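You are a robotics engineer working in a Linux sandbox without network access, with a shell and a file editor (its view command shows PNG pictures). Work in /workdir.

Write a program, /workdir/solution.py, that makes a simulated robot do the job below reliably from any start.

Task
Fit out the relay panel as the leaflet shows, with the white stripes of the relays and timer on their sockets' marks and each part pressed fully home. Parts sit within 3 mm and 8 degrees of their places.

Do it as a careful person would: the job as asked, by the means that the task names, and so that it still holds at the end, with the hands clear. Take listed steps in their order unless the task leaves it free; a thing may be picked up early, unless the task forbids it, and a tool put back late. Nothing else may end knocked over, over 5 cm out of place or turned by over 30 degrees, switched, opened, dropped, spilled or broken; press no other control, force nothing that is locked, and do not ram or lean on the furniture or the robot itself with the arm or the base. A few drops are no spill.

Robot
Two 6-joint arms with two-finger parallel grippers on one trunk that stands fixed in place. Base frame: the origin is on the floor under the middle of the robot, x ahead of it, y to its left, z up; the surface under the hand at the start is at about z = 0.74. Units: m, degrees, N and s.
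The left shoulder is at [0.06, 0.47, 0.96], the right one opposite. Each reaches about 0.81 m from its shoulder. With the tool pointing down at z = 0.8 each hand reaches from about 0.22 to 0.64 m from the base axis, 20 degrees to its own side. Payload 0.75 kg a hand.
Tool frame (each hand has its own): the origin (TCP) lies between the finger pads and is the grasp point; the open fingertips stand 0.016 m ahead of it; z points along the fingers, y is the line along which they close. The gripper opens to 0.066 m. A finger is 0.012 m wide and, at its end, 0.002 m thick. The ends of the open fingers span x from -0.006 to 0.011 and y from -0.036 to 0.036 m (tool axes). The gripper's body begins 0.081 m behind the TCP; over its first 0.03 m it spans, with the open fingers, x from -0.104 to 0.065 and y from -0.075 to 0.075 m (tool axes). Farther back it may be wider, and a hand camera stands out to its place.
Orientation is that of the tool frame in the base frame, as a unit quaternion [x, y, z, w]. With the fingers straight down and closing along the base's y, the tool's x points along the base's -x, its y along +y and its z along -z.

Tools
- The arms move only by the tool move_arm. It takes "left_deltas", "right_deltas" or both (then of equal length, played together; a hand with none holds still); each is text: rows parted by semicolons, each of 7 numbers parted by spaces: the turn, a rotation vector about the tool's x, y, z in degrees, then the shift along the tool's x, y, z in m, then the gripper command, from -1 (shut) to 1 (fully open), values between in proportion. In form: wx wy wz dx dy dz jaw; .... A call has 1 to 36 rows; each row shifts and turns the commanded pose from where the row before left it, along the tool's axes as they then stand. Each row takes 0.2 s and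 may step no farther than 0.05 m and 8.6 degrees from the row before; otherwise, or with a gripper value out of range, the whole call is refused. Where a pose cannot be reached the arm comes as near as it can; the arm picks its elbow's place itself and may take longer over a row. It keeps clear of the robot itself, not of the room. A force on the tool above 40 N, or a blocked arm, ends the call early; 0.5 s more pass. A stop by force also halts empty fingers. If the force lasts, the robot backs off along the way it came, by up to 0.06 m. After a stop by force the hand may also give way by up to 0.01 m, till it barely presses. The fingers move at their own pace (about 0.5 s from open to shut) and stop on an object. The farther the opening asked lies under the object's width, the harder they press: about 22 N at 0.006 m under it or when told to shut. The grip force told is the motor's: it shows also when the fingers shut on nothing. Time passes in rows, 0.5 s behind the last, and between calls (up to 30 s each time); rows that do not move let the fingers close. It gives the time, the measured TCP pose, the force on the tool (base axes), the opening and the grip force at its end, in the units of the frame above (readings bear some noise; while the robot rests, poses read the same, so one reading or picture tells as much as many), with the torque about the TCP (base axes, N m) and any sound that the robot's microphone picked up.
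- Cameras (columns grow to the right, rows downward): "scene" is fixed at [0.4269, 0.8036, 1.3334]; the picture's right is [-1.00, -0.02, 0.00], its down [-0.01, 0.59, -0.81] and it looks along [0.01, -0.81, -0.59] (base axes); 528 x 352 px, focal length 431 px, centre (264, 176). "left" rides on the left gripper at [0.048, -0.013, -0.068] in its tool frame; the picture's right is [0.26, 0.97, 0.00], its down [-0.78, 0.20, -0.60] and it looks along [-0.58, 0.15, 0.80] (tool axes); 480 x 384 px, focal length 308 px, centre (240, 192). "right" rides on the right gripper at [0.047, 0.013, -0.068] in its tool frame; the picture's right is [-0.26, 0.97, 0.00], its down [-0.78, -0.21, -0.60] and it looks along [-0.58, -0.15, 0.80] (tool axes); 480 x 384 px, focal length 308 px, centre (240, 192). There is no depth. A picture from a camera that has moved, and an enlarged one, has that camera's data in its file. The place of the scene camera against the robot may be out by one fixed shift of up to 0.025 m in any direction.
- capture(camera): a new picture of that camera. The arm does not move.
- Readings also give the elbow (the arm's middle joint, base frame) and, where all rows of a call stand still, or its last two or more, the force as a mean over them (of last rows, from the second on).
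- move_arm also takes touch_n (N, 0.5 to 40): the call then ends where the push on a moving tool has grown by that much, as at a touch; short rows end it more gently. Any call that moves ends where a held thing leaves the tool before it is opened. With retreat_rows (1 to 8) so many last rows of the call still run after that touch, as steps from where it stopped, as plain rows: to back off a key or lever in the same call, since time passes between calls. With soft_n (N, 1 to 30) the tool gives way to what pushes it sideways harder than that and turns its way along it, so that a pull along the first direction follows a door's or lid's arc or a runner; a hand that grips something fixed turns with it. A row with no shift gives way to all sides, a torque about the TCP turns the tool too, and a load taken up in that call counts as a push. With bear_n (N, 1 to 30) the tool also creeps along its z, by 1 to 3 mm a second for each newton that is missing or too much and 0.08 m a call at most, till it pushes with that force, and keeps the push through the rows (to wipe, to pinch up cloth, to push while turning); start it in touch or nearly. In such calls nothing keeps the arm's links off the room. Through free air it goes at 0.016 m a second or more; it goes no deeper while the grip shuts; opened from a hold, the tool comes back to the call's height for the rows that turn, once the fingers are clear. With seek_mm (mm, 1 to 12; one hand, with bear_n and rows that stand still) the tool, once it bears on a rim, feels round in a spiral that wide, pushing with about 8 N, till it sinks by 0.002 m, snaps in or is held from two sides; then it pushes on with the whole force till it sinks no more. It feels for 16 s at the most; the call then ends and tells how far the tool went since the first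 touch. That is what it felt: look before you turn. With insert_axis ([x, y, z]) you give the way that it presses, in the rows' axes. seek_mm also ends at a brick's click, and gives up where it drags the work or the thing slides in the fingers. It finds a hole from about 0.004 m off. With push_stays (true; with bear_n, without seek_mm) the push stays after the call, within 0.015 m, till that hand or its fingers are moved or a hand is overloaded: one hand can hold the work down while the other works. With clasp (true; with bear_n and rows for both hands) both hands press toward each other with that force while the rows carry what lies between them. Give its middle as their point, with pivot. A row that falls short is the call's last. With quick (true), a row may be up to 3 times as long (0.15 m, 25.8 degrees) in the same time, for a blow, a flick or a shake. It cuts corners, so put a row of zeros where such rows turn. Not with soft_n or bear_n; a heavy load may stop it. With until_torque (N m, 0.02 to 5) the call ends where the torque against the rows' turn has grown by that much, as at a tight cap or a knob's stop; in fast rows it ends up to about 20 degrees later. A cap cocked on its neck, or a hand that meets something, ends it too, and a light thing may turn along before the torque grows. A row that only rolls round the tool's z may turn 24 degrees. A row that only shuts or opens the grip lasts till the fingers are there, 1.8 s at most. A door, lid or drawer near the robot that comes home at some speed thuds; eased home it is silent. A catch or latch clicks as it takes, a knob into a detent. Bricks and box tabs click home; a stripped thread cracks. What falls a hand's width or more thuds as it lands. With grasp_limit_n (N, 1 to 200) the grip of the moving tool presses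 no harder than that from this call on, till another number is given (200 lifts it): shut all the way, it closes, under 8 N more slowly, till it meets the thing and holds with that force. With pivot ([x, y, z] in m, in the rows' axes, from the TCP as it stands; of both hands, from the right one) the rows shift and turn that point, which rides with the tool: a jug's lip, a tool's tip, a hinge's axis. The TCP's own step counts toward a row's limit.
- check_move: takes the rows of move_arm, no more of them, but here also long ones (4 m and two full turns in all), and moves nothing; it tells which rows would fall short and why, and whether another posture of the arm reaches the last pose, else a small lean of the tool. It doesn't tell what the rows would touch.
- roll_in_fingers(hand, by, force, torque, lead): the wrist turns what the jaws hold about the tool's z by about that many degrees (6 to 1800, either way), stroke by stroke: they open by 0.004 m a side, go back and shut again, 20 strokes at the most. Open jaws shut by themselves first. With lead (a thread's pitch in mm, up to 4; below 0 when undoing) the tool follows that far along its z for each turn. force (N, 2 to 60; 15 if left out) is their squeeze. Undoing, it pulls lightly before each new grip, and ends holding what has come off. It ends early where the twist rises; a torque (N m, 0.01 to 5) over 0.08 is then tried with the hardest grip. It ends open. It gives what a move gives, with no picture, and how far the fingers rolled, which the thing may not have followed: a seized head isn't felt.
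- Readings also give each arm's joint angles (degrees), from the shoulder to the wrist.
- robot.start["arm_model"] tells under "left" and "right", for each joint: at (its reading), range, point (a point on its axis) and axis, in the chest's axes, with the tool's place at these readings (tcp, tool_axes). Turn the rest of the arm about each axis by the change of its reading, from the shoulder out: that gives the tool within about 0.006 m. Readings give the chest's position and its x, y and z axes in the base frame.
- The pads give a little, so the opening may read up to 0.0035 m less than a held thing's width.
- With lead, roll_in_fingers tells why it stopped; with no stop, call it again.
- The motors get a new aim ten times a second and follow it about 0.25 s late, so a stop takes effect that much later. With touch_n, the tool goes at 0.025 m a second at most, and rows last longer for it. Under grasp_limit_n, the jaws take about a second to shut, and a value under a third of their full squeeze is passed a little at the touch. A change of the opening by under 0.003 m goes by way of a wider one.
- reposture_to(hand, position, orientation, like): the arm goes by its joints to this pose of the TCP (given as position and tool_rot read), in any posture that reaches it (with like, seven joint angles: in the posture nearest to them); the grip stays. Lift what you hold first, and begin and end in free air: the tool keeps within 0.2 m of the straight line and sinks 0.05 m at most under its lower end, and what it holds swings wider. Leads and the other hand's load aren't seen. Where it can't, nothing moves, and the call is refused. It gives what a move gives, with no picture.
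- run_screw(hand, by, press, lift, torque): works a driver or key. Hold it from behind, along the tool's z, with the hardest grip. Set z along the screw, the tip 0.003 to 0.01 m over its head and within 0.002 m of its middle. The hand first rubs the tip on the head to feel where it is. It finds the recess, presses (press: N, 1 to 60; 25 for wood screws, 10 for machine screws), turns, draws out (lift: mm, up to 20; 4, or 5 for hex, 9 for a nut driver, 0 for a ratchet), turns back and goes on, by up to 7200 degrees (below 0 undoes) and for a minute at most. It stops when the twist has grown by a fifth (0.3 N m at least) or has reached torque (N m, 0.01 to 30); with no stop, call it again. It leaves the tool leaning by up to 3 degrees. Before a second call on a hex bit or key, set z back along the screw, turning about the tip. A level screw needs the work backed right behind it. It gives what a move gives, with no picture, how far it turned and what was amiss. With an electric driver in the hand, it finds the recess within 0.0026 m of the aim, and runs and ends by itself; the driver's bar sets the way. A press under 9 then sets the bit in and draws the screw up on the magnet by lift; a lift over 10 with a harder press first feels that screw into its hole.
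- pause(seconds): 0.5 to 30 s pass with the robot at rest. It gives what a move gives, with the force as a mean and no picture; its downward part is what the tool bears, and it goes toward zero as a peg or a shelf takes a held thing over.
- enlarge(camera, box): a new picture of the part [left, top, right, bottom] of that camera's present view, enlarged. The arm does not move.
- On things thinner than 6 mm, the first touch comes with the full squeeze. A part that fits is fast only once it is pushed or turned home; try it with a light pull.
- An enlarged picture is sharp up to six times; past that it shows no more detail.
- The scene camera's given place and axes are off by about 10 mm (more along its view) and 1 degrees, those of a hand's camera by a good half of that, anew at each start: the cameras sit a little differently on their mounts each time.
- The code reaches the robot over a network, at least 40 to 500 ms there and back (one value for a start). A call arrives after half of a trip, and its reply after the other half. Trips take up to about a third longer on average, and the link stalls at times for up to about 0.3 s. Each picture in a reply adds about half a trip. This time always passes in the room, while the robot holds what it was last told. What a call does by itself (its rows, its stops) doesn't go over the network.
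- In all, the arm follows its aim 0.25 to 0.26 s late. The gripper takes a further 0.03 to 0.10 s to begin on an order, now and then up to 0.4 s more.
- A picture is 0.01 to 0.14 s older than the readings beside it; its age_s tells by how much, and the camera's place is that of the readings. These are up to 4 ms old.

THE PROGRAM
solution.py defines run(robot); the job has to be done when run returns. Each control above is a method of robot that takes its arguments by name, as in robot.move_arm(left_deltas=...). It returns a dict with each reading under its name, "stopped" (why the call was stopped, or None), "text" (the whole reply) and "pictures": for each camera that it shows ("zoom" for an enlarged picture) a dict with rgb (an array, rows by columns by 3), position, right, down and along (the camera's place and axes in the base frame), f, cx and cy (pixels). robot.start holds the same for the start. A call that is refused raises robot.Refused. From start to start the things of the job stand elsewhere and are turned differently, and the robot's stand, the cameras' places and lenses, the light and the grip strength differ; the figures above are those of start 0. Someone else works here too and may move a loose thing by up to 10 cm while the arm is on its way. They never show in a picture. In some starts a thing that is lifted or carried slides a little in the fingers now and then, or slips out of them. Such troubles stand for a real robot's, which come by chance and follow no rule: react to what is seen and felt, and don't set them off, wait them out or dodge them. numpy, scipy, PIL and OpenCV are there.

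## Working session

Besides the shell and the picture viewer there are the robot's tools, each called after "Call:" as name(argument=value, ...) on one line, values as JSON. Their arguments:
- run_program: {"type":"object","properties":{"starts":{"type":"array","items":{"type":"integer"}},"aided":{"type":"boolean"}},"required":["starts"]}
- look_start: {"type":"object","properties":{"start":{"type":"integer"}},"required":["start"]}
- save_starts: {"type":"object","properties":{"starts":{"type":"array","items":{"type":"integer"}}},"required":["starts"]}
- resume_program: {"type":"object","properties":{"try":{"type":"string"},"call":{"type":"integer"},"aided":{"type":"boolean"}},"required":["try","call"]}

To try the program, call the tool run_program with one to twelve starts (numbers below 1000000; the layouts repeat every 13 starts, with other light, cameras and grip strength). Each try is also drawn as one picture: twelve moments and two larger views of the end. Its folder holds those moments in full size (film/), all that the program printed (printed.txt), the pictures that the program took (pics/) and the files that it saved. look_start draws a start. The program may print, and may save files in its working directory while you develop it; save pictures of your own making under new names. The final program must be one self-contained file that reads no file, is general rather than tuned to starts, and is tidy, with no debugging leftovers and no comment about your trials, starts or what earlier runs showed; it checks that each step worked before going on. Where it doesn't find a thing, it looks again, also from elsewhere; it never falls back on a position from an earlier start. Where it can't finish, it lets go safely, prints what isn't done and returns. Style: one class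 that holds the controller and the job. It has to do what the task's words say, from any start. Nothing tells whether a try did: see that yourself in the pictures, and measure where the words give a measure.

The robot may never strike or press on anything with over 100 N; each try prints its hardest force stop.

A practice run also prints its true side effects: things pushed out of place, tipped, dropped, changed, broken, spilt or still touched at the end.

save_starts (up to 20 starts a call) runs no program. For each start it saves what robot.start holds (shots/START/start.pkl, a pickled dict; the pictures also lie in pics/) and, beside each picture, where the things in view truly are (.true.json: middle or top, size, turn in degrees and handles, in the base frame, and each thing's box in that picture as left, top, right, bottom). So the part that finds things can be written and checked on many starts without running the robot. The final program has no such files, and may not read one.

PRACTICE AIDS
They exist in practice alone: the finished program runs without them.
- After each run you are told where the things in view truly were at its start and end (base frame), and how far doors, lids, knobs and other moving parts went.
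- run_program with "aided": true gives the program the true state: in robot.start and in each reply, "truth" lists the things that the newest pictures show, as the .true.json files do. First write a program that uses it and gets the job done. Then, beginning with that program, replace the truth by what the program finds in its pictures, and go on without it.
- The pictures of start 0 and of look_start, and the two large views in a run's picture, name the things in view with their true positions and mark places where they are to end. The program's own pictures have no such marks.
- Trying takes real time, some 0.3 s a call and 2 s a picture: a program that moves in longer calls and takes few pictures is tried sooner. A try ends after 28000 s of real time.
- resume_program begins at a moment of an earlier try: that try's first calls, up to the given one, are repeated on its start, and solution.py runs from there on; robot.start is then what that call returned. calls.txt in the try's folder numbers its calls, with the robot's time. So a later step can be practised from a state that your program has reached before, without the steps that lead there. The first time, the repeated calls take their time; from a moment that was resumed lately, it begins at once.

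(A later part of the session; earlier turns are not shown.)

Call:
run_program(starts=[145,146,147,148,149,150,151,152,153,154,155,156])

```text
start 145: the program ran to its end; ended at 1659 s after 844 calls; force stops 0; side effects: none; picture: runs/039_start145/film.png
truly, at the start (base frame, m): blue topped relay middle [0.698, 0.194, 0.772], turned -180.0 degrees; orange relay middle [0.637, 0.227, 0.772], turned 25.0 degrees; blue topped relay middle [0.717, 0.364, 0.772], turned 73.0 degrees; grey timer middle [0.351, 0.212, 0.774], turned 149.0 degrees; green fuse middle [0.491, -0.079, 0.755], turned 92.0 degrees; green fuse middle [0.658, -0.086, 0.747], turned 166.0 degrees; red fuse middle [0.604, -0.207, 0.747], turned 167.0 degrees; clear fuse cover middle [0.658, 0.066, 0.758], turned -11.0 degrees; clear fuse cover middle [0.377, -0.15, 0.758], turned 111.0 degrees; clear fuse cover middle [0.328, 0.094, 0.758], turned 93.0 degrees; red link plug middle [0.359, 0.354, 0.759], turned 137.0 degrees; yellow link plug middle [0.412, 0.28, 0.759], turned -50.0 degrees; blue link plug middle [0.478, 0.316, 0.759], turned -114.0 degrees; black link plug middle [0.609, 0.295, 0.759], turned -1.0 degrees; new blue coil middle [0.485, -0.26, 0.753], turned -82.0 degrees; grey arc cover middle [0.5, -0.42, 0.83], turned -90.0 degrees
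truly, at the end (base frame, m): blue topped relay middle [0.58, 0.129, 0.784], turned -90.0 degrees; orange relay middle [0.58, 0.191, 0.785], turned -90.0 degrees; blue topped relay middle [0.58, 0.253, 0.784], turned -90.0 degrees; grey timer middle [0.58, 0.067, 0.787], turned -90.0 degrees; green fuse middle [0.489, 0.262, 0.77], turned 90.0 degrees; green fuse middle [0.489, 0.222, 0.77], turned 90.0 degrees; red fuse middle [0.489, 0.182, 0.77], turned -90.0 degrees; clear fuse cover middle [0.488, 0.182, 0.776], turned -90.0 degrees; clear fuse cover middle [0.488, 0.222, 0.776], turned 90.0 degrees; clear fuse cover middle [0.488, 0.262, 0.776], turned 91.0 degrees; red link plug middle [0.512, 0.124, 0.771], turned -90.0 degrees; yellow link plug middle [0.512, 0.064, 0.771], turned 90.0 degrees; blue link plug middle [0.468, 0.124, 0.771], turned 90.0 degrees; black link plug middle [0.468, 0.064, 0.771], turned -90.0 degrees; grey arc cover middle [0.5, -0.42, 0.83], turned -90.0 degrees; red armature middle [0.5, -0.42, 0.812], turned -90.0 degrees
All parts are fitted.

start 146: the program ran to its end; ended at 1603 s after 829 calls; force stops 0; side effects: none; picture: runs/039_start146/film.png
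truly, at the start (base frame, m): blue topped relay middle [0.296, 0.331, 0.756], turned 136.0 degrees; orange relay middle [0.679, 0.34, 0.772], turned 41.0 degrees; blue topped relay middle [0.397, 0.281, 0.756], turned 57.0 degrees; grey timer middle [0.475, 0.213, 0.768], turned 90.0 degrees; green fuse middle [0.354, 0.038, 0.747], turned 82.0 degrees; green fuse middle [0.387, 0.117, 0.747], turned 51.0 degrees; red fuse middle [0.377, -0.042, 0.747], turned 172.0 degrees; clear fuse cover middle [0.543, -0.098, 0.758], turned -87.0 degrees; clear fuse cover middle [0.296, -0.13, 0.758], turned 164.0 degrees; clear fuse cover middle [0.407, -0.3, 0.758], turned 10.0 degrees; red link plug middle [0.541, 0.206, 0.759], turned 118.0 degrees; blue link plug middle [0.692, 0.398, 0.759], turned 175.0 degrees; blue work shirt middle [0.516, 0.623, 0.784], its own corners (two of the hem, then the upper outer ends) [[0.423, 0.615, 0.744], [0.527, 0.642, 0.742], [0.436, 0.494, 0.752], [0.448, 0.682, 0.741]], the middle of its top edge [0.627, 0.591, 0.744], 12% lying open; new blue coil middle [0.485, -0.36, 0.753], turned -82.0 degrees
truly, at the end (base frame, m): blue topped relay middle [0.58, 0.029, 0.784], turned -90.0 degrees; orange relay middle [0.58, 0.091, 0.784], turned -90.0 degrees; blue topped relay middle [0.58, 0.153, 0.784], turned -90.0 degrees; grey timer middle [0.581, -0.033, 0.787], turned -90.0 degrees; green fuse middle [0.489, 0.162, 0.77], turned 90.0 degrees; green fuse middle [0.489, 0.122, 0.77], turned 90.0 degrees; red fuse middle [0.489, 0.082, 0.77], turned -90.0 degrees; clear fuse cover middle [0.488, 0.082, 0.776], turned -90.0 degrees; clear fuse cover middle [0.488, 0.162, 0.776], turned -90.0 degrees; clear fuse cover middle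 [0.488, 0.122, 0.776], turned -90.0 degrees; red link plug middle [0.512, 0.025, 0.771], turned 90.0 degrees; yellow link plug middle [0.512, -0.036, 0.771], turned -90.0 degrees; blue link plug middle [0.468, 0.025, 0.771], turned 90.0 degrees; black link plug middle [0.468, -0.036, 0.771], turned -90.0 degrees
All parts are fitted.

start 147: the program ran to its end; ended at 1715 s after 846 calls; force stops 0; side effects: none; picture: runs/039_start147/film.png
truly, at the start (base frame, m): blue topped relay middle [0.386, 0.117, 0.756], turned -84.0 degrees; orange relay middle [0.32, 0.308, 0.772], turned 23.0 degrees; blue topped relay middle [0.633, -0.003, 0.772], turned -141.0 degrees; grey timer middle [0.348, 0.241, 0.774], turned -122.0 degrees; green fuse middle [0.569, -0.213, 0.747], turned 149.0 degrees; green fuse middle [0.556, -0.106, 0.747], turned 62.0 degrees; red fuse middle [0.309, -0.12, 0.747], turned -169.0 degrees; clear fuse cover middle [0.307, -0.199, 0.758], turned -36.0 degrees; clear fuse cover middle [0.412, -0.296, 0.758], turned -145.0 degrees; clear fuse cover middle [0.338, 0.004, 0.758], turned -18.0 degrees; red link plug middle [0.416, 0.376, 0.759], turned 128.0 degrees; yellow link plug middle [0.714, 0.348, 0.759], turned -159.0 degrees; blue link plug middle [0.659, 0.174, 0.759], turned -141.0 degrees; black link plug middle [0.659, 0.308, 0.746], turned -35.0 degrees; new blue coil middle [0.485, -0.36, 0.753], turned -82.0 degrees
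truly, at the end (base frame, m): blue topped relay middle [0.58, 0.153, 0.785], turned -90.0 degrees; orange relay middle [0.579, 0.092, 0.785], turned -90.0 degrees; blue topped relay middle [0.58, 0.03, 0.785], turned -90.0 degrees; grey timer middle [0.58, -0.033, 0.787], turned -90.0 degrees; green fuse middle [0.489, 0.162, 0.77], turned -90.0 degrees; green fuse middle [0.489, 0.122, 0.77], turned 90.0 degrees; red fuse middle [0.489, 0.082, 0.77], turned -90.0 degrees; clear fuse cover middle [0.488, 0.082, 0.776], turned -90.0 degrees; clear fuse cover middle [0.488, 0.122, 0.776], turned -90.0 degrees; clear fuse cover middle [0.488, 0.162, 0.776], turned -90.0 degrees; red link plug middle [0.512, 0.025, 0.771], turned -90.0 degrees; yellow link plug middle [0.512, -0.036, 0.771], turned 90.0 degrees; blue link plug middle [0.468, 0.025, 0.771], turned -90.0 degrees; black link plug middle [0.468, -0.036, 0.771], turned -90.0 degrees
All parts are fitted.

start 148: the program ran to its end; ended at 2146 s after 974 calls; force stops 0; side effects: none; picture: runs/039_start148/film.png
truly, at the start (base frame, m): blue topped relay middle [0.322, 0.125, 0.772], turned 57.0 degrees; orange relay middle [0.354, 0.022, 0.772], turned 92.0 degrees; blue topped relay middle [0.397, 0.39, 0.772], turned 51.0 degrees; grey timer middle [0.688, 0.125, 0.756], turned 177.0 degrees; green fuse middle [0.648, -0.148, 0.747], turned -70.0 degrees; green fuse middle [0.564, -0.107, 0.747], turned 65.0 degrees; red fuse middle [0.428, -0.045, 0.752], turned 104.0 degrees; clear fuse cover middle [0.562, -0.179, 0.758], turned 102.0 degrees; clear fuse cover middle [0.641, -0.079, 0.758], turned 178.0 degrees; clear fuse cover middle [0.544, -0.256, 0.758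], turned 167.0 degrees; red link plug middle [0.618, 0.214, 0.762], turned 0.0 degrees; yellow link plug middle [0.383, 0.144, 0.759], turned 27.0 degrees; blue link plug middle [0.446, 0.204, 0.759], turned 46.0 degrees; black link plug middle [0.353, 0.222, 0.759], turned 50.0 degrees; new blue coil middle [0.485, -0.36, 0.753], turned -82.0 degrees
truly, at the end (base frame, m): blue topped relay middle [0.58, 0.153, 0.784], turned -90.0 degrees; orange relay middle [0.58, 0.091, 0.785], turned -90.0 degrees; blue topped relay middle [0.58, 0.029, 0.785], turned -90.0 degrees; grey timer middle [0.58, -0.033, 0.786], turned -90.0 degrees; green fuse middle [0.489, 0.122, 0.77], turned -90.0 degrees; green fuse middle [0.489, 0.162, 0.77], turned -90.0 degrees; red fuse middle [0.489, 0.082, 0.77], turned -90.0 degrees; clear fuse cover middle [0.488, 0.122, 0.776], turned -90.0 degrees; clear fuse cover middle [0.488, 0.082, 0.776], turned -90.0 degrees; clear fuse cover middle [0.488, 0.162, 0.776], turned -90.0 degrees; red link plug middle [0.512, 0.024, 0.771], turned -90.0 degrees; yellow link plug middle [0.512, -0.036, 0.771], turned 90.0 degrees; blue link plug middle [0.468, 0.024, 0.77], turned 90.0 degrees; black link plug middle [0.468, -0.036, 0.77], turned -90.0 degrees; new blue coil middle [0.485, -0.36, 0.753], turned -82.0 degrees; grey arc cover middle [0.5, -0.52, 0.83], turned -90.0 degrees
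All parts are fitted.

start 149: the program ran to its end; ended at 1918 s after 942 calls; force stops 0; side effects: none; picture: runs/039_start149/film.png
truly, at the start (base frame, m): blue topped relay middle [0.321, 0.126, 0.772], turned 102.0 degrees; orange relay middle [0.661, 0.422, 0.772], turned -33.0 degrees; blue topped relay middle [0.588, 0.105, 0.772], turned 58.0 degrees; grey timer middle [0.628, 0.178, 0.756], turned 75.0 degrees; green fuse middle [0.346, -0.219, 0.747], turned 62.0 degrees; green fuse middle [0.328, 0.019, 0.747], turned 2.0 degrees; red fuse middle [0.451, 0.102, 0.755], turned 87.0 degrees; clear fuse cover middle [0.288, -0.037, 0.758], turned 79.0 degrees; clear fuse cover middle [0.526, -0.168, 0.758], turned 23.0 degrees; clear fuse cover middle [0.61, -0.056, 0.758], turned -160.0 degrees; red link plug middle [0.757, 0.284, 0.759], turned -22.0 degrees; yellow link plug middle [0.38, 0.146, 0.759], turned 158.0 degrees; blue link plug middle [0.336, 0.241, 0.759], turned -22.0 degrees; black link plug middle [0.386, 0.246, 0.759], turned 60.0 degrees; new blue coil middle [0.435, -0.31, 0.753], turned -82.0 degrees
truly, at the end (base frame, m): blue topped relay middle [0.53, 0.203, 0.785], turned -90.0 degrees; orange relay middle [0.53, 0.141, 0.785], turned -90.0 degrees; blue topped relay middle [0.53, 0.079, 0.784], turned -90.0 degrees; grey timer middle [0.529, 0.018, 0.787], turned -90.0 degrees; green fuse middle [0.439, 0.172, 0.77], turned 90.0 degrees; green fuse middle [0.439, 0.212, 0.77], turned 90.0 degrees; red fuse middle [0.439, 0.132, 0.77], turned -90.0 degrees; clear fuse cover middle [0.438, 0.212, 0.776], turned -90.0 degrees; clear fuse cover middle [0.438, 0.172, 0.776], turned 90.0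 degrees; clear fuse cover middle [0.438, 0.132, 0.776], turned -91.0 degrees; red link plug middle [0.462, 0.074, 0.771], turned -90.0 degrees; yellow link plug middle [0.462, 0.014, 0.771], turned 90.0 degrees; blue link plug middle [0.418, 0.074, 0.77], turned 90.0 degrees; black link plug middle [0.418, 0.014, 0.771], turned 90.0 degrees; grey arc cover middle [0.45, -0.47, 0.83], turned -90.0 degrees; red armature middle [0.45, -0.47, 0.812], turned -90.0 degrees
All parts are fitted.

start 150: the program ran to its end; ended at 1696 s after 791 calls; force stops 0; side effects: none; picture: runs/039_start150/film.png
truly, at the start (base frame, m): blue topped relay middle [0.63, 0.146, 0.772], turned 98.0 degrees; orange relay middle [0.619, -0.057, 0.772], turned 84.0 degrees; blue topped relay middle [0.632, 0.073, 0.772], turned 16.0 degrees; grey timer middle [0.547, -0.06, 0.77], turned -160.0 degrees; green fuse middle [0.353, -0.236, 0.747], turned -3.0 degrees; green fuse middle [0.459, -0.538, 0.747], turned 13.0 degrees; red fuse middle [0.624, -0.114, 0.747], turned 53.0 degrees; clear fuse cover middle [0.302, -0.468, 0.758], turned 80.0 degrees; clear fuse cover middle [0.53, -0.51, 0.758], turned 143.0 degrees; clear fuse cover middle [0.615, -0.354, 0.758], turned -166.0 degrees; red link plug middle [0.347, -0.069, 0.759], turned -86.0 degrees; yellow link plug middle [0.539, -0.372, 0.759], turned -26.0 degrees; blue link plug middle [0.309, 0.071, 0.759], turned -177.0 degrees; black link plug middle [0.492, 0.127, 0.759], turned 67.0 degrees; blue work shirt middle [0.467, 0.373, 0.784], its own corners (two of the hem, then the upper outer ends) [[0.373, 0.365, 0.744], [0.477, 0.392, 0.742], [0.386, 0.244, 0.752], [0.398, 0.432, 0.741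]], the middle of its top edge [0.577, 0.341, 0.744], 12% lying open; new blue coil middle [0.435, -0.61, 0.753], turned -82.0 degrees
truly, at the end (base frame, m): blue topped relay middle [0.529, -0.097, 0.785], turned -90.0 degrees; orange relay middle [0.53, -0.159, 0.785], turned -90.0 degrees; blue topped relay middle [0.53, -0.221, 0.784], turned -90.0 degrees; grey timer middle [0.529, -0.283, 0.787], turned -90.0 degrees; green fuse middle [0.439, -0.128, 0.77], turned 90.0 degrees; green fuse middle [0.439, -0.088, 0.77], turned 90.0 degrees; red fuse middle [0.439, -0.168, 0.77], turned -90.0 degrees; clear fuse cover middle [0.438, -0.128, 0.776], turned -90.0 degrees; clear fuse cover middle [0.438, -0.088, 0.776], turned -90.0 degrees; clear fuse cover middle [0.438, -0.168, 0.776], turned -90.0 degrees; red link plug middle [0.462, -0.226, 0.771], turned -90.0 degrees; yellow link plug middle [0.462, -0.286, 0.771], turned -90.0 degrees; blue link plug middle [0.418, -0.226, 0.771], turned -90.0 degrees; black link plug middle [0.418, -0.286, 0.771], turned 90.0 degrees; blue work shirt middle [0.467, 0.373, 0.784], its own corners (two of the hem, then the upper outer ends) [[0.373, 0.365, 0.744], [0.477, 0.392, 0.742], [0.386, 0.244, 0.752], [0.398, 0.432, 0.741]], the middle of its top edge [0.577, 0.341, 0.744], 12% lying open
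All parts are fitted.

start 151: the program ran to its end; ended at 1708 s after 815 calls; force stops 0; side effects: none; picture: runs/039_start151/film.png
truly, at the start (base frame, m): blue topped relay middle [0.602, -0.068, 0.772], turned 153.0 degrees; orange relay middle [0.612, 0.234, 0.772], turned -34.0 degrees; blue topped relay middle [0.582, 0.069, 0.772], turned -20.0 degrees; grey timer middle [0.33, 0.059, 0.774], turned -161.0 degrees; green fuse middle [0.526, -0.25, 0.747], turned 65.0 degrees; green fuse middle [0.369, 0.211, 0.747], turned 108.0 degrees; red fuse middle [0.275, -0.17, 0.747], turned -17.0 degrees; clear fuse cover middle [0.341, -0.259, 0.758], turned 6.0 degrees; clear fuse cover middle [0.326, -0.047, 0.758], turned 14.0 degrees; clear fuse cover middle [0.637, -0.15, 0.758], turned 42.0 degrees; red link plug middle [0.621, 0.16, 0.759], turned -109.0 degrees; yellow link plug middle [0.396, 0.374, 0.759], turned 127.0 degrees; blue link plug middle [0.309, 0.333, 0.759], turned -75.0 degrees; black link plug middle [0.485, 0.215, 0.759], turned 33.0 degrees; new blue coil middle [0.435, -0.36, 0.753], turned -82.0 degrees; leaflet middle [0.777, 0.15, 0.873], turned -94.0 degrees
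truly, at the end (base frame, m): blue topped relay middle [0.53, 0.153, 0.784], turned -90.0 degrees; orange relay middle [0.53, 0.092, 0.785], turned -90.0 degrees; blue topped relay middle [0.53, 0.029, 0.785], turned -90.0 degrees; grey timer middle [0.53, -0.033, 0.787], turned -90.0 degrees; green fuse middle [0.439, 0.122, 0.77], turned 90.0 degrees; green fuse middle [0.439, 0.162, 0.77], turned 90.0 degrees; red fuse middle [0.439, 0.082, 0.77], turned 90.0 degrees; clear fuse cover middle [0.438, 0.122, 0.776], turned -90.0 degrees; clear fuse cover middle [0.438, 0.162, 0.776], turned 90.0 degrees; clear fuse cover middle [0.438, 0.082, 0.776], turned 91.0 degrees; red link plug middle [0.462, 0.025, 0.771], turned -90.0 degrees; yellow link plug middle [0.462, -0.036, 0.771], turned -90.0 degrees; blue link plug middle [0.418, 0.024, 0.771], turned 90.0 degrees; black link plug middle [0.418, -0.036, 0.771], turned -90.0 degrees; grey arc cover middle [0.45, -0.52, 0.83], turned -90.0 degrees; new blue coil middle [0.435, -0.36, 0.753], turned -82.0 degrees
All parts are fitted.

start 152: the program ran to its end; ended at 1952 s after 782 calls; force stops 0; side effects: none; picture: runs/039_start152/film.png
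truly, at the start (base frame, m): blue topped relay middle [0.517, 0.228, 0.756], turned 22.0 degrees; orange relay middle [0.346, 0.078, 0.772], turned -147.0 degrees; blue topped relay middle [0.397, -0.061, 0.772], turned -126.0 degrees; grey timer middle [0.574, 0.024, 0.768], turned 0.0 degrees; green fuse middle [0.427, -0.147, 0.752], turned 125.0 degrees; green fuse middle [0.386, -0.424, 0.747], turned -137.0 degrees; red fuse middle [0.291, -0.246, 0.747], turned 97.0 degrees; clear fuse cover middle [0.546, -0.463, 0.758], turned 102.0 degrees; clear fuse cover middle [0.391, -0.279, 0.758], turned -45.0 degrees; clear fuse cover middle [0.611, -0.329, 0.758], turned -117.0 degrees; red link plug middle [0.309, -0.133, 0.759], turned -26.0 degrees; yellow link plug middle [0.349, -0.082, 0.759], turned -101.0 degrees; blue link plug middle [0.514, 0.012, 0.749], turned -22.0 degrees; black link plug middle [0.665, -0.153, 0.759], turned -8.0 degrees; blue work shirt middle [0.517, 0.423, 0.784], its own corners (two of the hem, then the upper outer ends) [[0.423, 0.415, 0.744], [0.527, 0.442, 0.742], [0.436, 0.294, 0.752], [0.448, 0.482, 0.741]], the middle of its top edge [0.627, 0.391, 0.744], 12% lying open
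truly, at the end (base frame, m): blue topped relay middle [0.58, -0.171, 0.784], turned -90.0 degrees; orange relay middle [0.578, -0.109, 0.785], turned -90.0 degrees; blue topped relay middle [0.58, -0.047, 0.784], turned -90.0 degrees; grey timer middle [0.58, -0.233, 0.786], turned -90.0 degrees; green fuse middle [0.489, -0.078, 0.77], turned 90.0 degrees; green fuse middle [0.489, -0.038, 0.77], turned 90.0 degrees; red fuse middle [0.489, -0.118, 0.77], turned -90.0 degrees; clear fuse cover middle [0.488, -0.118, 0.776], turned -90.0 degrees; clear fuse cover middle [0.488, -0.078, 0.776], turned 90.0 degrees; clear fuse cover middle [0.488, -0.038, 0.776], turned -89.0 degrees; red link plug middle [0.512, -0.176, 0.771], turned 90.0 degrees; yellow link plug middle [0.512, -0.236, 0.771], turned 90.0 degrees; blue link plug middle [0.468, -0.176, 0.771], turned -90.0 degrees; black link plug middle [0.468, -0.236, 0.771], turned 90.0 degrees
All parts are fitted.

start 153: the program ran to its end; ended at 1616 s after 728 calls; force stops 0; side effects: none; picture: runs/039_start153/film.png
truly, at the start (base frame, m): blue topped relay middle [0.705, 0.198, 0.772], turned 76.0 degrees; orange relay middle [0.637, 0.074, 0.772], turned -100.0 degrees; blue topped relay middle [0.411, 0.063, 0.772], turned -178.0 degrees; grey timer middle [0.316, 0.065, 0.774], turned 133.0 degrees; green fuse middle [0.609, -0.378, 0.747], turned -120.0 degrees; green fuse middle [0.311, -0.441, 0.747], turned 139.0 degrees; red fuse middle [0.359, -0.325, 0.747], turned -9.0 degrees; clear fuse cover middle [0.357, -0.078, 0.758], turned 89.0 degrees; clear fuse cover middle [0.506, -0.325, 0.758], turned -152.0 degrees; clear fuse cover middle [0.631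, -0.271, 0.758], turned 173.0 degrees; red link plug middle [0.617, 0.135, 0.759], turned -179.0 degrees; yellow link plug middle [0.587, -0.122, 0.759], turned 149.0 degrees; blue link plug middle [0.3, 0.169, 0.759], turned -135.0 degrees; black link plug middle [0.634, -0.039, 0.759], turned -71.0 degrees; new blue coil middle [0.435, -0.51, 0.753], turned -82.0 degrees; leaflet middle [0.799, -0.102, 0.873], turned -90.0 degrees
truly, at the end (base frame, m): blue topped relay middle [0.53, -0.121, 0.784], turned -90.0 degrees; orange relay middle [0.53, -0.059, 0.785], turned -90.0 degrees; blue topped relay middle [0.53, 0.003, 0.785], turned -90.0 degrees; grey timer middle [0.53, -0.183, 0.786], turned -90.0 degrees; green fuse middle [0.439, 0.012, 0.77], turned -90.0 degrees; green fuse middle [0.439, -0.028, 0.77], turned -90.0 degrees; red fuse middle [0.439, -0.068, 0.77], turned 90.0 degrees; clear fuse cover middle [0.438, -0.028, 0.776], turned 90.0 degrees; clear fuse cover middle [0.438, 0.012, 0.776], turned 90.0 degrees; clear fuse cover middle [0.438, -0.068, 0.776], turned -90.0 degrees; red link plug middle [0.462, -0.126, 0.771], turned -90.0 degrees; yellow link plug middle [0.462, -0.186, 0.771], turned 90.0 degrees; blue link plug middle [0.418, -0.126, 0.771], turned -90.0 degrees; black link plug middle [0.418, -0.186, 0.77], turned -90.0 degrees; blue work shirt middle [0.467, 0.473, 0.784], its own corners (two of the hem, then the upper outer ends) [[0.373, 0.465, 0.744], [0.477, 0.492, 0.742], [0.386, 0.344, 0.752], [0.398, 0.532, 0.741]], the middle of its top edge [0.577, 0.441, 0.744], 12% lying open
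All parts are fitted.

start 154: the program ran to its end; ended at 2141 s after 1084 calls; force stops 2, the hardest at 40 N; side effects: none; picture: runs/039_start154/film.png
truly, at the start (base frame, m): blue topped relay middle [0.476, 0.066, 0.772], turned 147.0 degrees; orange relay middle [0.544, 0.375, 0.756], turned 64.0 degrees; blue topped relay middle [0.35, 0.154, 0.772], turned -117.0 degrees; grey timer middle [0.652, 0.376, 0.756], turned -16.0 degrees; green fuse middle [0.539, -0.129, 0.747], turned 88.0 degrees; green fuse middle [0.407, -0.166, 0.747], turned 35.0 degrees; red fuse middle [0.587, -0.295, 0.747], turned 16.0 degrees; clear fuse cover middle [0.446, -0.26, 0.758], turned 11.0 degrees; clear fuse cover middle [0.637, -0.188, 0.758], turned -86.0 degrees; clear fuse cover middle [0.454, -0.384, 0.758], turned -91.0 degrees; red link plug middle [0.436, 0.3, 0.759], turned 126.0 degrees; yellow link plug middle [0.654, -0.14, 0.759], turned 74.0 degrees; blue link plug middle [0.722, 0.298, 0.759], turned -64.0 degrees; black link plug middle [0.481, -0.007, 0.759], turned -111.0 degrees; grey arc cover middle [0.55, -0.57, 0.83], turned -90.0 degrees; white coil retainer middle [0.55, -0.57, 0.79], turned -90.0 degrees
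truly, at the end (base frame, m): blue topped relay middle [0.63, 0.103, 0.785], turned -90.0 degrees; orange relay middle [0.63, 0.041, 0.784], turned -90.0 degrees; blue topped relay middle [0.63, -0.021, 0.784], turned -90.0 degrees; grey timer middle [0.63, -0.083, 0.787], turned -90.0 degrees; green fuse middle [0.539, 0.072, 0.77], turned 90.0 degrees; green fuse middle [0.539, 0.112, 0.77], turned 90.0 degrees; red fuse middle [0.539, 0.032, 0.77], turned 90.0 degrees; clear fuse cover middle [0.538, 0.112, 0.776], turned 90.0 degrees; clear fuse cover middle [0.538, 0.032, 0.776], turned -90.0 degrees; clear fuse cover middle [0.538, 0.072, 0.776], turned 90.0 degrees; red link plug middle [0.562, -0.026, 0.771], turned -90.0 degrees; yellow link plug middle [0.562, -0.086, 0.771], turned 90.0 degrees; blue link plug middle [0.518, -0.026, 0.771], turned -90.0 degrees; black link plug middle [0.518, -0.086, 0.771], turned -90.0 degrees
green fuse: the part doesn't go in
All parts are fitted.

start 155: the program ran to its end; ended at 2230 s after 948 calls; force stops 1, the hardest at 40 N; side effects: none; picture: runs/039_start155/film.png
truly, at the start (base frame, m): blue topped relay middle [0.363, 0.265, 0.772], turned -129.0 degrees; orange relay middle [0.545, 0.375, 0.756], turned -116.0 degrees; blue topped relay middle [0.469, 0.212, 0.777], turned -90.0 degrees; grey timer middle [0.631, 0.119, 0.774], turned -74.0 degrees; green fuse middle [0.604, -0.156, 0.747], turned -13.0 degrees; green fuse middle [0.583, -0.335, 0.747], turned -177.0 degrees; red fuse middle [0.397, -0.136, 0.747], turned -13.0 degrees; clear fuse cover middle [0.407, 0.015, 0.758], turned -134.0 degrees; clear fuse cover middle [0.645, -0.261, 0.758], turned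 4.0 degrees; clear fuse cover middle [0.331, -0.316, 0.758], turned -88.0 degrees; red link plug middle [0.671, 0.293, 0.759], turned -103.0 degrees; yellow link plug middle [0.652, -0.128, 0.759], turned 77.0 degrees; blue link plug middle [0.465, 0.15, 0.759], turned -25.0 degrees; black link plug middle [0.312, 0.066, 0.759], turned 125.0 degrees; new blue coil middle [0.485, -0.41, 0.753], turned -82.0 degrees
truly, at the end (base frame, m): blue topped relay middle [0.58, -0.021, 0.785], turned -90.0 degrees; orange relay middle [0.58, 0.041, 0.784], turned -90.0 degrees; blue topped relay middle [0.579, 0.103, 0.785], turned -90.0 degrees; grey timer middle [0.579, -0.083, 0.787], turned -90.0 degrees; green fuse middle [0.489, 0.072, 0.77], turned -90.0 degrees; green fuse middle [0.489, 0.112, 0.77], turned -90.0 degrees; red fuse middle [0.489, 0.032, 0.77], turned 90.0 degrees; clear fuse cover middle [0.488, 0.112, 0.776], turned -90.0 degrees; clear fuse cover middle [0.488, 0.032, 0.776], turned 91.0 degrees; clear fuse cover middle [0.488, 0.072, 0.776], turned 90.0 degrees; red link plug middle [0.512, -0.026, 0.771], turned -90.0 degrees; yellow link plug middle [0.512, -0.086, 0.771], turned 90.0 degrees; blue link plug middle [0.468, -0.026, 0.771], turned -90.0 degrees; black link plug middle [0.468, -0.086, 0.771], turned 90.0 degrees
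All parts are fitted.

start 156: the program ran to its end; ended at 2173 s after 941 calls; force stops 0; side effects: none; picture: runs/039_start156/film.png
truly, at the start (base frame, m): blue topped relay middle [0.428, 0.023, 0.772], turned 10.0 degrees; orange relay middle [0.369, 0.105, 0.772], turned 87.0 degrees; blue topped relay middle [0.312, 0.234, 0.772], turned 125.0 degrees; grey timer middle [0.49, 0.203, 0.766], turned 158.0 degrees; green fuse middle [0.485, -0.093, 0.747], turned -71.0 degrees; green fuse middle [0.72, -0.18, 0.747], turned -171.0 degrees; red fuse middle [0.615, -0.135, 0.747], turned 81.0 degrees; clear fuse cover middle [0.542, -0.196, 0.758], turned 25.0 degrees; clear fuse cover middle [0.573, -0.296, 0.758], turned -160.0 degrees; clear fuse cover middle [0.278, -0.045, 0.758], turned -16.0 degrees; red link plug middle [0.292, 0.153, 0.759], turned 100.0 degrees; yellow link plug middle [0.412, -0.032, 0.759], turned 93.0 degrees; blue link plug middle [0.614, 0.399, 0.759], turned -160.0 degrees; black link plug middle [0.674, 0.131, 0.759], turned -94.0 degrees; new blue coil middle [0.485, -0.36, 0.753], turned -82.0 degrees; blue work shirt middle [0.516, 0.623, 0.784], its own corners (two of the hem, then the upper outer ends) [[0.423, 0.615, 0.744], [0.527, 0.642, 0.742], [0.436, 0.494, 0.752], [0.448, 0.682, 0.741]], the middle of its top edge [0.627, 0.591, 0.744], 12% lying open
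truly, at the end (base frame, m): blue topped relay middle [0.58, 0.029, 0.785], turned -90.0 degrees; orange relay middle [0.58, 0.091, 0.784], turned -90.0 degrees; blue topped relay middle [0.58, 0.153, 0.784], turned -90.0 degrees; grey timer middle [0.58, -0.033, 0.786], turned -90.0 degrees; green fuse middle [0.489, 0.162, 0.77], turned 90.0 degrees; green fuse middle [0.489, 0.122, 0.77], turned -90.0 degrees; red fuse middle [0.489, 0.082, 0.77], turned -90.0 degrees; clear fuse cover middle [0.488, 0.082, 0.776], turned -90.0 degrees; clear fuse cover middle [0.488, 0.122, 0.776], turned -90.0 degrees; clear fuse cover middle [0.488, 0.162, 0.776], turned 90.0 degrees; red link plug middle [0.512, 0.024, 0.771], turned -90.0 degrees; yellow link plug middle [0.512, -0.036, 0.77], turned 90.0 degrees; blue link plug middle [0.468, 0.024, 0.771], turned -90.0 degrees; black link plug middle [0.468, -0.036, 0.771], turned 90.0 degrees
All parts are fitted.
```

```bash
cd /workdir && cp -r src keep/src039 && cp solution.py keep/solution039.py && sed -n 340,580p solution.py
```

```text
# ---------------------------------------------------------------- pictures

LOOK_DOWN = np.diag([1.0, -1.0, -1.0])
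DIRECTIONS = 8


def camera_of(picture):
    left, _, right = np.linalg.svd(np.array([picture["right"], picture["down"], picture["along"]]).T)
    return pose(left @ right, picture["position"])


def make_view(picture, camera):
    """A picture with its camera's pose; `free` marks the pixels that show the room."""
    rgb = np.ascontiguousarray(picture["rgb"], np.uint8)
    return {"rgb": rgb, "camera": camera, "f": picture["f"], "free": np.ones(rgb.shape[:2], np.uint8),
            "centre": np.array([picture["cx"], picture["cy"]]) - 0.5, "burnt": (rgb.max(2) >= 248).mean() > 0.2,
            "balance": np.ones(3, np.float32)}


def lens(view):
    return np.array([[view["f"], 0, view["centre"][0]], [0, view["f"], view["centre"][1]], [0, 0, 1]])


def project(view, seen):
    """Pixels of points given in the camera's frame."""
    return seen[..., :2] / np.maximum(seen[..., 2:], 1e-3) * view["f"] + view["centre"]


def pixels(view, points):
    return project(view, apply(inverse(view["camera"]), points))


def lookup(image, at):
    """The image's values at the pixels; zero outside it."""
    column, row = np.moveaxis(np.rint(at).astype(int), -1, 0)
    rows, columns = image.shape[:2]
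    values = image[row.clip(0, rows - 1), column.clip(0, columns - 1)]
    values[(row < 0) | (row >= rows) | (column < 0) | (column >= columns)] = 0
    return values


def without(view, things, grow):
    """The view with these solids, each lot at its pose, left out; `grow` is a margin in millimetres."""
    free = view["free"].copy()
    for solids, frame in things:
        for rings, _ in solids:
            seen = apply(inverse(view["camera"]) @ frame, rings.reshape(-1, 3))
            if seen[:, 2].max() > 0.02:
                hull = cv2.convexHull(np.rint(project(view, seen).clip(-3e4, 3e4)).astype(np.int32))
                cv2.fillConvexPoly(free, hull, 0)
                cv2.polylines(free, [hull], True, 0, 1 + int(2 * grow * MM * view["f"] / seen[:, 2].max()))
    return {**view, "free": free}


def rectify(view, site, half, pixel):
    """The view as if its camera looked straight down, cut to a square round the site."""
    count = int(half / pixel)
    eye = view["camera"][:3, 3]
    seen = LOOK_DOWN @ (site - eye)
    out = {**view, "camera": pose(LOOK_DOWN, eye), "f": seen[2] / pixel, "centre": count - seen[:2] / pixel}
    warp = lens(out) @ LOOK_DOWN @ view["camera"][:3, :3] @ np.linalg.inv(lens(view))
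    smooth = cv2.GaussianBlur(view["rgb"], (0, 0), 0.4 * pixel * view["f"] / norm(seen))
    out["rgb"] = cv2.warpPerspective(smooth, warp, (2 * count + 1,) * 2, borderMode=cv2.BORDER_REPLICATE)
    out["free"] = cv2.warpPerspective(view["free"], warp, (2 * count + 1,) * 2, flags=cv2.INTER_NEAREST)
    return out


def ramp(value, low, high):
    return np.clip((value - low) / (high - low), 0, 1)


def colour_classes(rgb):
    hsv = cv2.cvtColor(rgb.reshape(-1, 1, 3).astype(np.float32), cv2.COLOR_RGB2HSV).reshape(rgb.shape)
    hue, depth, light = np.moveaxis(hsv, -1, 0)
    depth = depth * light / (light + 12)

    def tint(middle, width, pale, deep):
        return ramp(np.abs((hue - middle + 180) % 360 - 180), width + 6, width) * ramp(depth, pale, deep)

    mat = tint(158, 24, 0.07, 0.12) * ramp(depth, 0.46, 0.38) * ramp(light, 30, 50)
    plain = ramp(depth, 0.3, 0.18) * (1 - mat)
    return {"red": tint(357, 11, 0.2, 0.35), "orange": tint(21, 8, 0.35, 0.6), "yellow": tint(50, 7, 0.35, 0.5),
            "green": tint(138, 16, 0.33, 0.45), "blue": tint(221, 11, 0.2, 0.35), "mat": mat,
            "wood": tint(37, 13, 0.13, 0.2), "brass": tint(45, 12, 0.2, 0.35), "clear": 0.5 * (1 - mat),
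            "black": ramp(light, 140, 80) * ramp(depth * light, 35, 22) * (1 - mat),
            "white": plain * ramp(light, 100, 190), "grey": plain * ramp(light, 40, 65), "steel": 0.8 * plain}


@functools.cache
def burnt_classes():
    """Tables of the colour classes for a burnt-out picture, where a full channel may stand for a far brighter one."""
    tables = colour_classes(np.moveaxis(np.mgrid[4:384:8, 4:384:8, 4:384:8], 0, -1))
    for axis in range(3):
        tables = {name: np.maximum.reduceat(table, range(32), axis) for name, table in tables.items()}
    return tables


def likeness(view, rgb):
    """How much each of these pixels of the view looks like each of the colours that the models name, from 0 to 1."""
    like = colour_classes(rgb * view["balance"])
    full = (rgb.max(-1) >= 248) & (view["burnt"] | (rgb.min(-1) < 228))
    index = tuple(rgb[full].T // 8)
    for name, table in burnt_classes().items():
        like[name][full] = table[index]
    return like


def unrest(rgb, size):
    """How much the picture changes in a square of this size round each pixel, for its brightness."""
    return cv2.morphologyEx(rgb, cv2.MORPH_GRADIENT, np.ones((size, size))).max(2) / (rgb.max(2) + 40.0)


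def edge_maps(view):
    """For each direction, how surely an edge of that direction runs near each pixel."""
    image = view["rgb"].astype(np.float32)
    dx, dy = (cv2.Sobel(image, -1, *order, scale=0.125) for order in ((1, 0), (0, 1)))
    xx, yy, xy = (dx * dx).sum(2), (dy * dy).sum(2), (dx * dy).sum(2)
    contrast = (xx + yy) / (image.mean(2) + 40) ** 2
    strength = contrast / (contrast + 0.1 ** 2) * np.minimum(contrast / cv2.dilate(contrast + 1e-9, None) * 1.5, 1)
    angle = np.arctan2(2 * xy, xx - yy)
    maps = [strength * ramp(np.cos(angle - 2 * np.pi * k / DIRECTIONS), 0.5, 0.95) for k in range(DIRECTIONS)]
    maps = np.array([cv2.GaussianBlur(cv2.dilate(one, None), (0, 0), 0.9) for one in maps])
    return maps - cv2.blur(maps.mean(0), (9, 9)) - 0.1


def search(model, frames, views, site, reach, pixel, stride=2):
    """Tries each of the poses at every level shift up to `reach`; gives the scores and the best shifted poses."""
    span = norm(apply(frames, model["corners"][::3]) - site).max()
    steps = np.arange(-int(reach / pixel / stride), int(reach / pixel / stride) + 1) * stride
    across, down = (grid.ravel() for grid in np.meshgrid(steps, steps))
    names, colours = np.unique(model["colours"], return_inverse=True)
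    total = np.zeros((len(frames), len(across)), np.float32)
    for view in views:
        view = rectify(view, site, reach + 1.4 * span, pixel)
        like, size = likeness(view, view["rgb"]), len(view["rgb"])
        cues = (np.concatenate([edge_maps(view), [like[name] - 0.35 for name in names]]) * view["free"]).ravel()
        to_camera = inverse(view["camera"]) @ frames
        eyes = inverse(to_camera)[:, None, :3, 3]
        at = project(view, apply(to_camera, model["points"]))
        run = project(view, apply(to_camera, model["points"] + pixel * model["tangents"])) - at
        direction = np.rint(np.arctan2(run[..., 0], -run[..., 1]) / np.pi * DIRECTIONS).astype(int) % DIRECTIONS
        facing = (unit(eyes - model["spots"]) * model["spot_normals"]).sum(-1).clip(0)
        weights = np.hstack([outlined(model, eyes) * norm(run).clip(0, 1), facing]).astype(np.float32)
        channel = np.hstack([direction, np.broadcast_to(DIRECTIONS + colours, facing.shape)])
        at = np.hstack([at, project(view, apply(to_camera, model["spots"]))])
        at = np.rint(at).astype(int).clip(steps[-1], size - 1 - steps[-1])
        index = (channel * size + at[..., 1]) * size + at[..., 0]
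        for score, weight, place in zip(total, weights, index):
            score += weight[weight > 0] @ cues[place[weight > 0, None] + down * size + across]
    best = total.argmax(1)
    return total.max(1), shift(across[best] * pixel, -down[best] * pixel) @ frames


def find_edges(model, frame, view, reach):
    """For each visible point on the model's edges, the three strongest picture edges across it."""
    to_camera = inverse(view["camera"]) @ frame
    index = visible_edges(model, inverse(to_camera)[:3, 3])
    seen = apply(to_camera, model["points"][index])
    at = project(view, seen)
    run = project(view, seen + model["tangents"][index] @ to_camera[:3, :3].T * 1e-4) - at
    keep = (seen[:, 2] > 0.02) & (lookup(view["free"], at) > 0) & (norm(run) * seen[:, 2] > 0.25e-4 * view["f"])
    if not keep.any():
        return None
    index, at, run = index[keep], at[keep], unit(run[keep])
    normal = run[:, ::-1] * [1, -1]
    steps = np.arange(-reach - 1.5, reach + 1.6, 0.5)
    line = (at[:, None] + steps[:, None] * normal[:, None]).astype(np.float32)
    profile = sum(cv2.remap(view["rgb"], line + (k * run[:, None]).astype(np.float32), None, cv2.INTER_LINEAR,
                            borderMode=cv2.BORDER_REPLICATE).astype(np.float32) for k in (-1.5, -0.5, 0.5, 1.5))
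    profile = cv2.GaussianBlur(profile / 4, (5, 1), 1.0)
    slope = norm(profile[:, 2:] - profile[:, :-2])
    before, here, after = slope[:, :-2], slope[:, 1:-1], slope[:, 2:]
    contrast = np.where((here > before) & (here >= after), here / (profile[:, 2:-2].mean(2) + 40), 0)
    place = steps[2:-2] + 0.25 * (after - before) / np.maximum(2 * here - before - after, 1e-6)
    order = np.argsort(-contrast, 1)[:, :3]
    contrast, place = np.take_along_axis(contrast, order, 1), np.take_along_axis(place, order, 1).clip(-99, 99)
    return {"index": index, "normal": normal, "level": (at * normal).sum(1)[:, None] + place,
            "weight": contrast ** 2 / (contrast ** 2 + 0.1 ** 2) * np.sqrt(contrast / (contrast[:, :1] + 1e-9))}


def misfit(model, frame, view, edges, blur):
    """How far each edge point is off in pixels, its weight, and how a nudge of the model moves it."""
    to_camera, points, normal = inverse(view["camera"]) @ frame, model["points"][edges["index"]], edges["normal"]
    seen = apply(to_camera, points)
    off = edges["level"] - (project(view, seen) * normal).sum(1)[:, None]
    weight = edges["weight"] * np.exp(-0.5 * (off / blur) ** 2)
    support = weight.sum(1)
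    rate = np.c_[normal, -(normal * seen[:, :2]).sum(1) / seen[:, 2]] * view["f"] / seen[:, 2:] @ to_camera[:3, :3]
    return (weight * off).sum(1) / (support + 1e-12), support / (support + 0.15), np.c_[rate, np.cross(points, rate)]


def refine(model, frame, views, blurs, prior, anchor=None):
    """Fits the model's edges to the views, from coarse to fine; `blurs` are in millimetres.

    Gives the pose, the information that the views hold on it, and the share of the edges that were found.
    """
    anchor = frame if anchor is None else anchor
    for blur in blurs:
        widths = [max(blur * MM * view["f"] / norm(view["camera"][:3, 3] - frame[:3, 3]), 0.6) for view in views]
        found = [find_edges(model, frame, view, 2.5 * width) for view, width in zip(views, widths)]
        for _ in range(4):
            information, pull, weights = np.zeros((6, 6)), -prior @ offset(anchor, frame), [np.zeros(3)]
            for view, edges, width in zip(views, found, widths):
                if edges:
                    off, weight, rate = misfit(model, frame, view, edges, width)
                    information += rate.T * weight @ rate / width ** 2
                    pull += rate.T @ (weight * off) / width ** 2
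                    weights.append(weight)
            frame = frame @ nudge(np.linalg.solve(information + prior, pull))
    return frame, information, np.concatenate(weights).mean()


def find_mount(view, opening):
    """Where a hand's camera truly sits on its tool, from the outline of the open fingers."""
    model = make_model(finger_solids(opening)[:2], 0.7)
    model["crease"][:] = False
    model["normals"][:, model["points"][:, 2] < -0.022] = 0
    index = visible_edges(model, view["camera"][:3, 3])
    points, outward = model["points"][index], unit(model["normals"].sum(0)[index]) * 0.8 * MM
    light = ramp(cv2.GaussianBlur(view["rgb"].max(2).astype(np.float32), (0, 0), 1.0), 30, 100)
    moves = np.stack(np.meshgrid(*[np.linspace(-22, 22, 41) * MM] * 3), -1).reshape(41, -1, 1, 3)
    contrast = np.array([(lookup(light, pixels(view, (points + outward)[::3] + move))
                          - lookup(light, pixels(view, (points - outward)[::3] + move))).sum(1) for move in moves])
    start = pose(at=moves.reshape(-1, 3)[contrast.argmax()])
    fingers, _, support = refine(model, start, [view], (1, 0.5, 0.25, 0.2), stiffness(5, 0.4), np.eye(4))
    return inverse(fingers) @ view["camera"], support


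def balance_of(views, panel):
    """The gains that take the colour cast out of a camera, judged by the mat round the panel."""
    mat = apply(panel, np.array([(x, y, 0) for x in (-0.13, -0.11, 0.11, 0.13) for y in np.arange(-0.25, 0.15, 0.01)]))
    colours = np.concatenate([lookup(view["rgb"] * view["free"][..., None], pixels(view, mat)) for view in views])
    colours = colours[(colours.min(1) > 40) & (colours.max(1) < 248)]
    return np.float32([0.84, 1, 0.945] / np.median(colours / colours[:, 1:2], 0) if len(colours) > 30 else [1, 1, 1])


# ---------------------------------------------------------------- the arms' geometry

SIDE = {"left": 1, "right": -1}
```

```bash
cd /workdir; ls runs/039_start154 | head; head -c 1200 runs/039_start154/calls.txt; echo; cat runs/039_start154/printed.txt; ls runs/039_start154/pics | head -8; ls runs/039_start154/film
```

```text
calls.txt
film
film.png
pics
printed.txt
solution.py
1 1.2 s reposture_to
2 4.0 s move_arm
3 4.8 s reposture_to
4 7.8 s move_arm
5 7.9 s capture
6 8.8 s capture
7 12.4 s move_arm
8 12.5 s capture
9 18.5 s move_arm
10 18.6 s capture
11 22.8 s move_arm
12 22.9 s capture
13 30.9 s move_arm
14 31.9 s move_arm
15 32.0 s capture
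16 34.2 s move_arm
17 34.3 s capture
18 42.2 s move_arm
19 44.4 s move_arm
20 44.4 s capture
21 45.3 s reposture_to
22 47.7 s move_arm
23 47.8 s capture
24 55.6 s move_arm
25 58.2 s move_arm
26 58.3 s capture
27 61.1 s move_arm
28 61.2 s capture
29 69.0 s move_arm
30 71.0 s move_arm
31 71.1 s capture
32 78.4 s move_arm
33 78.5 s capture
34 86.1 s move_arm
35 86.2 s capture
36 87.1 s reposture_to
37 94.9 s move_arm
38 96.9 s move_arm
39 97.0 s capture
40 103.1 s move_arm
41 106.6 s move_arm
42 106.6 s capture
43 107.3 s capture
44 109.9 s move_arm
45 110.0 s capture
46 115.8 s move_arm
47 115.9 s capture
48 120.2 s move_arm
49 120.3 s capture
50 124.1 s move_arm
51 124.2 s capture
52 132.2 s move_arm
53 135.0 s move_arm
54 135.1 s capture
55 142.9 s move_arm
56 145.1 s move_arm
57 145.2 s capture
58 146.1 s reposture_to
59 148.5 s move_arm
60 148.6 s capture
61 156.4 s move_arm
62 159.0 s move_arm
63 159.1 s capture
green fuse: the part doesn't go in
All parts are fitted.
000_left.json
000_left.png
000_right.json
000_right.png
000_scene.json
000_scene.png
006_left.json
006_left.png
00_0s.png
01_69s.png
02_116s.png
03_230s.png
04_332s.png
05_522s.png
06_721s.png
07_1053s.png
08_1236s.png
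09_1530s.png
10_1805s.png
11_2141s.png
```

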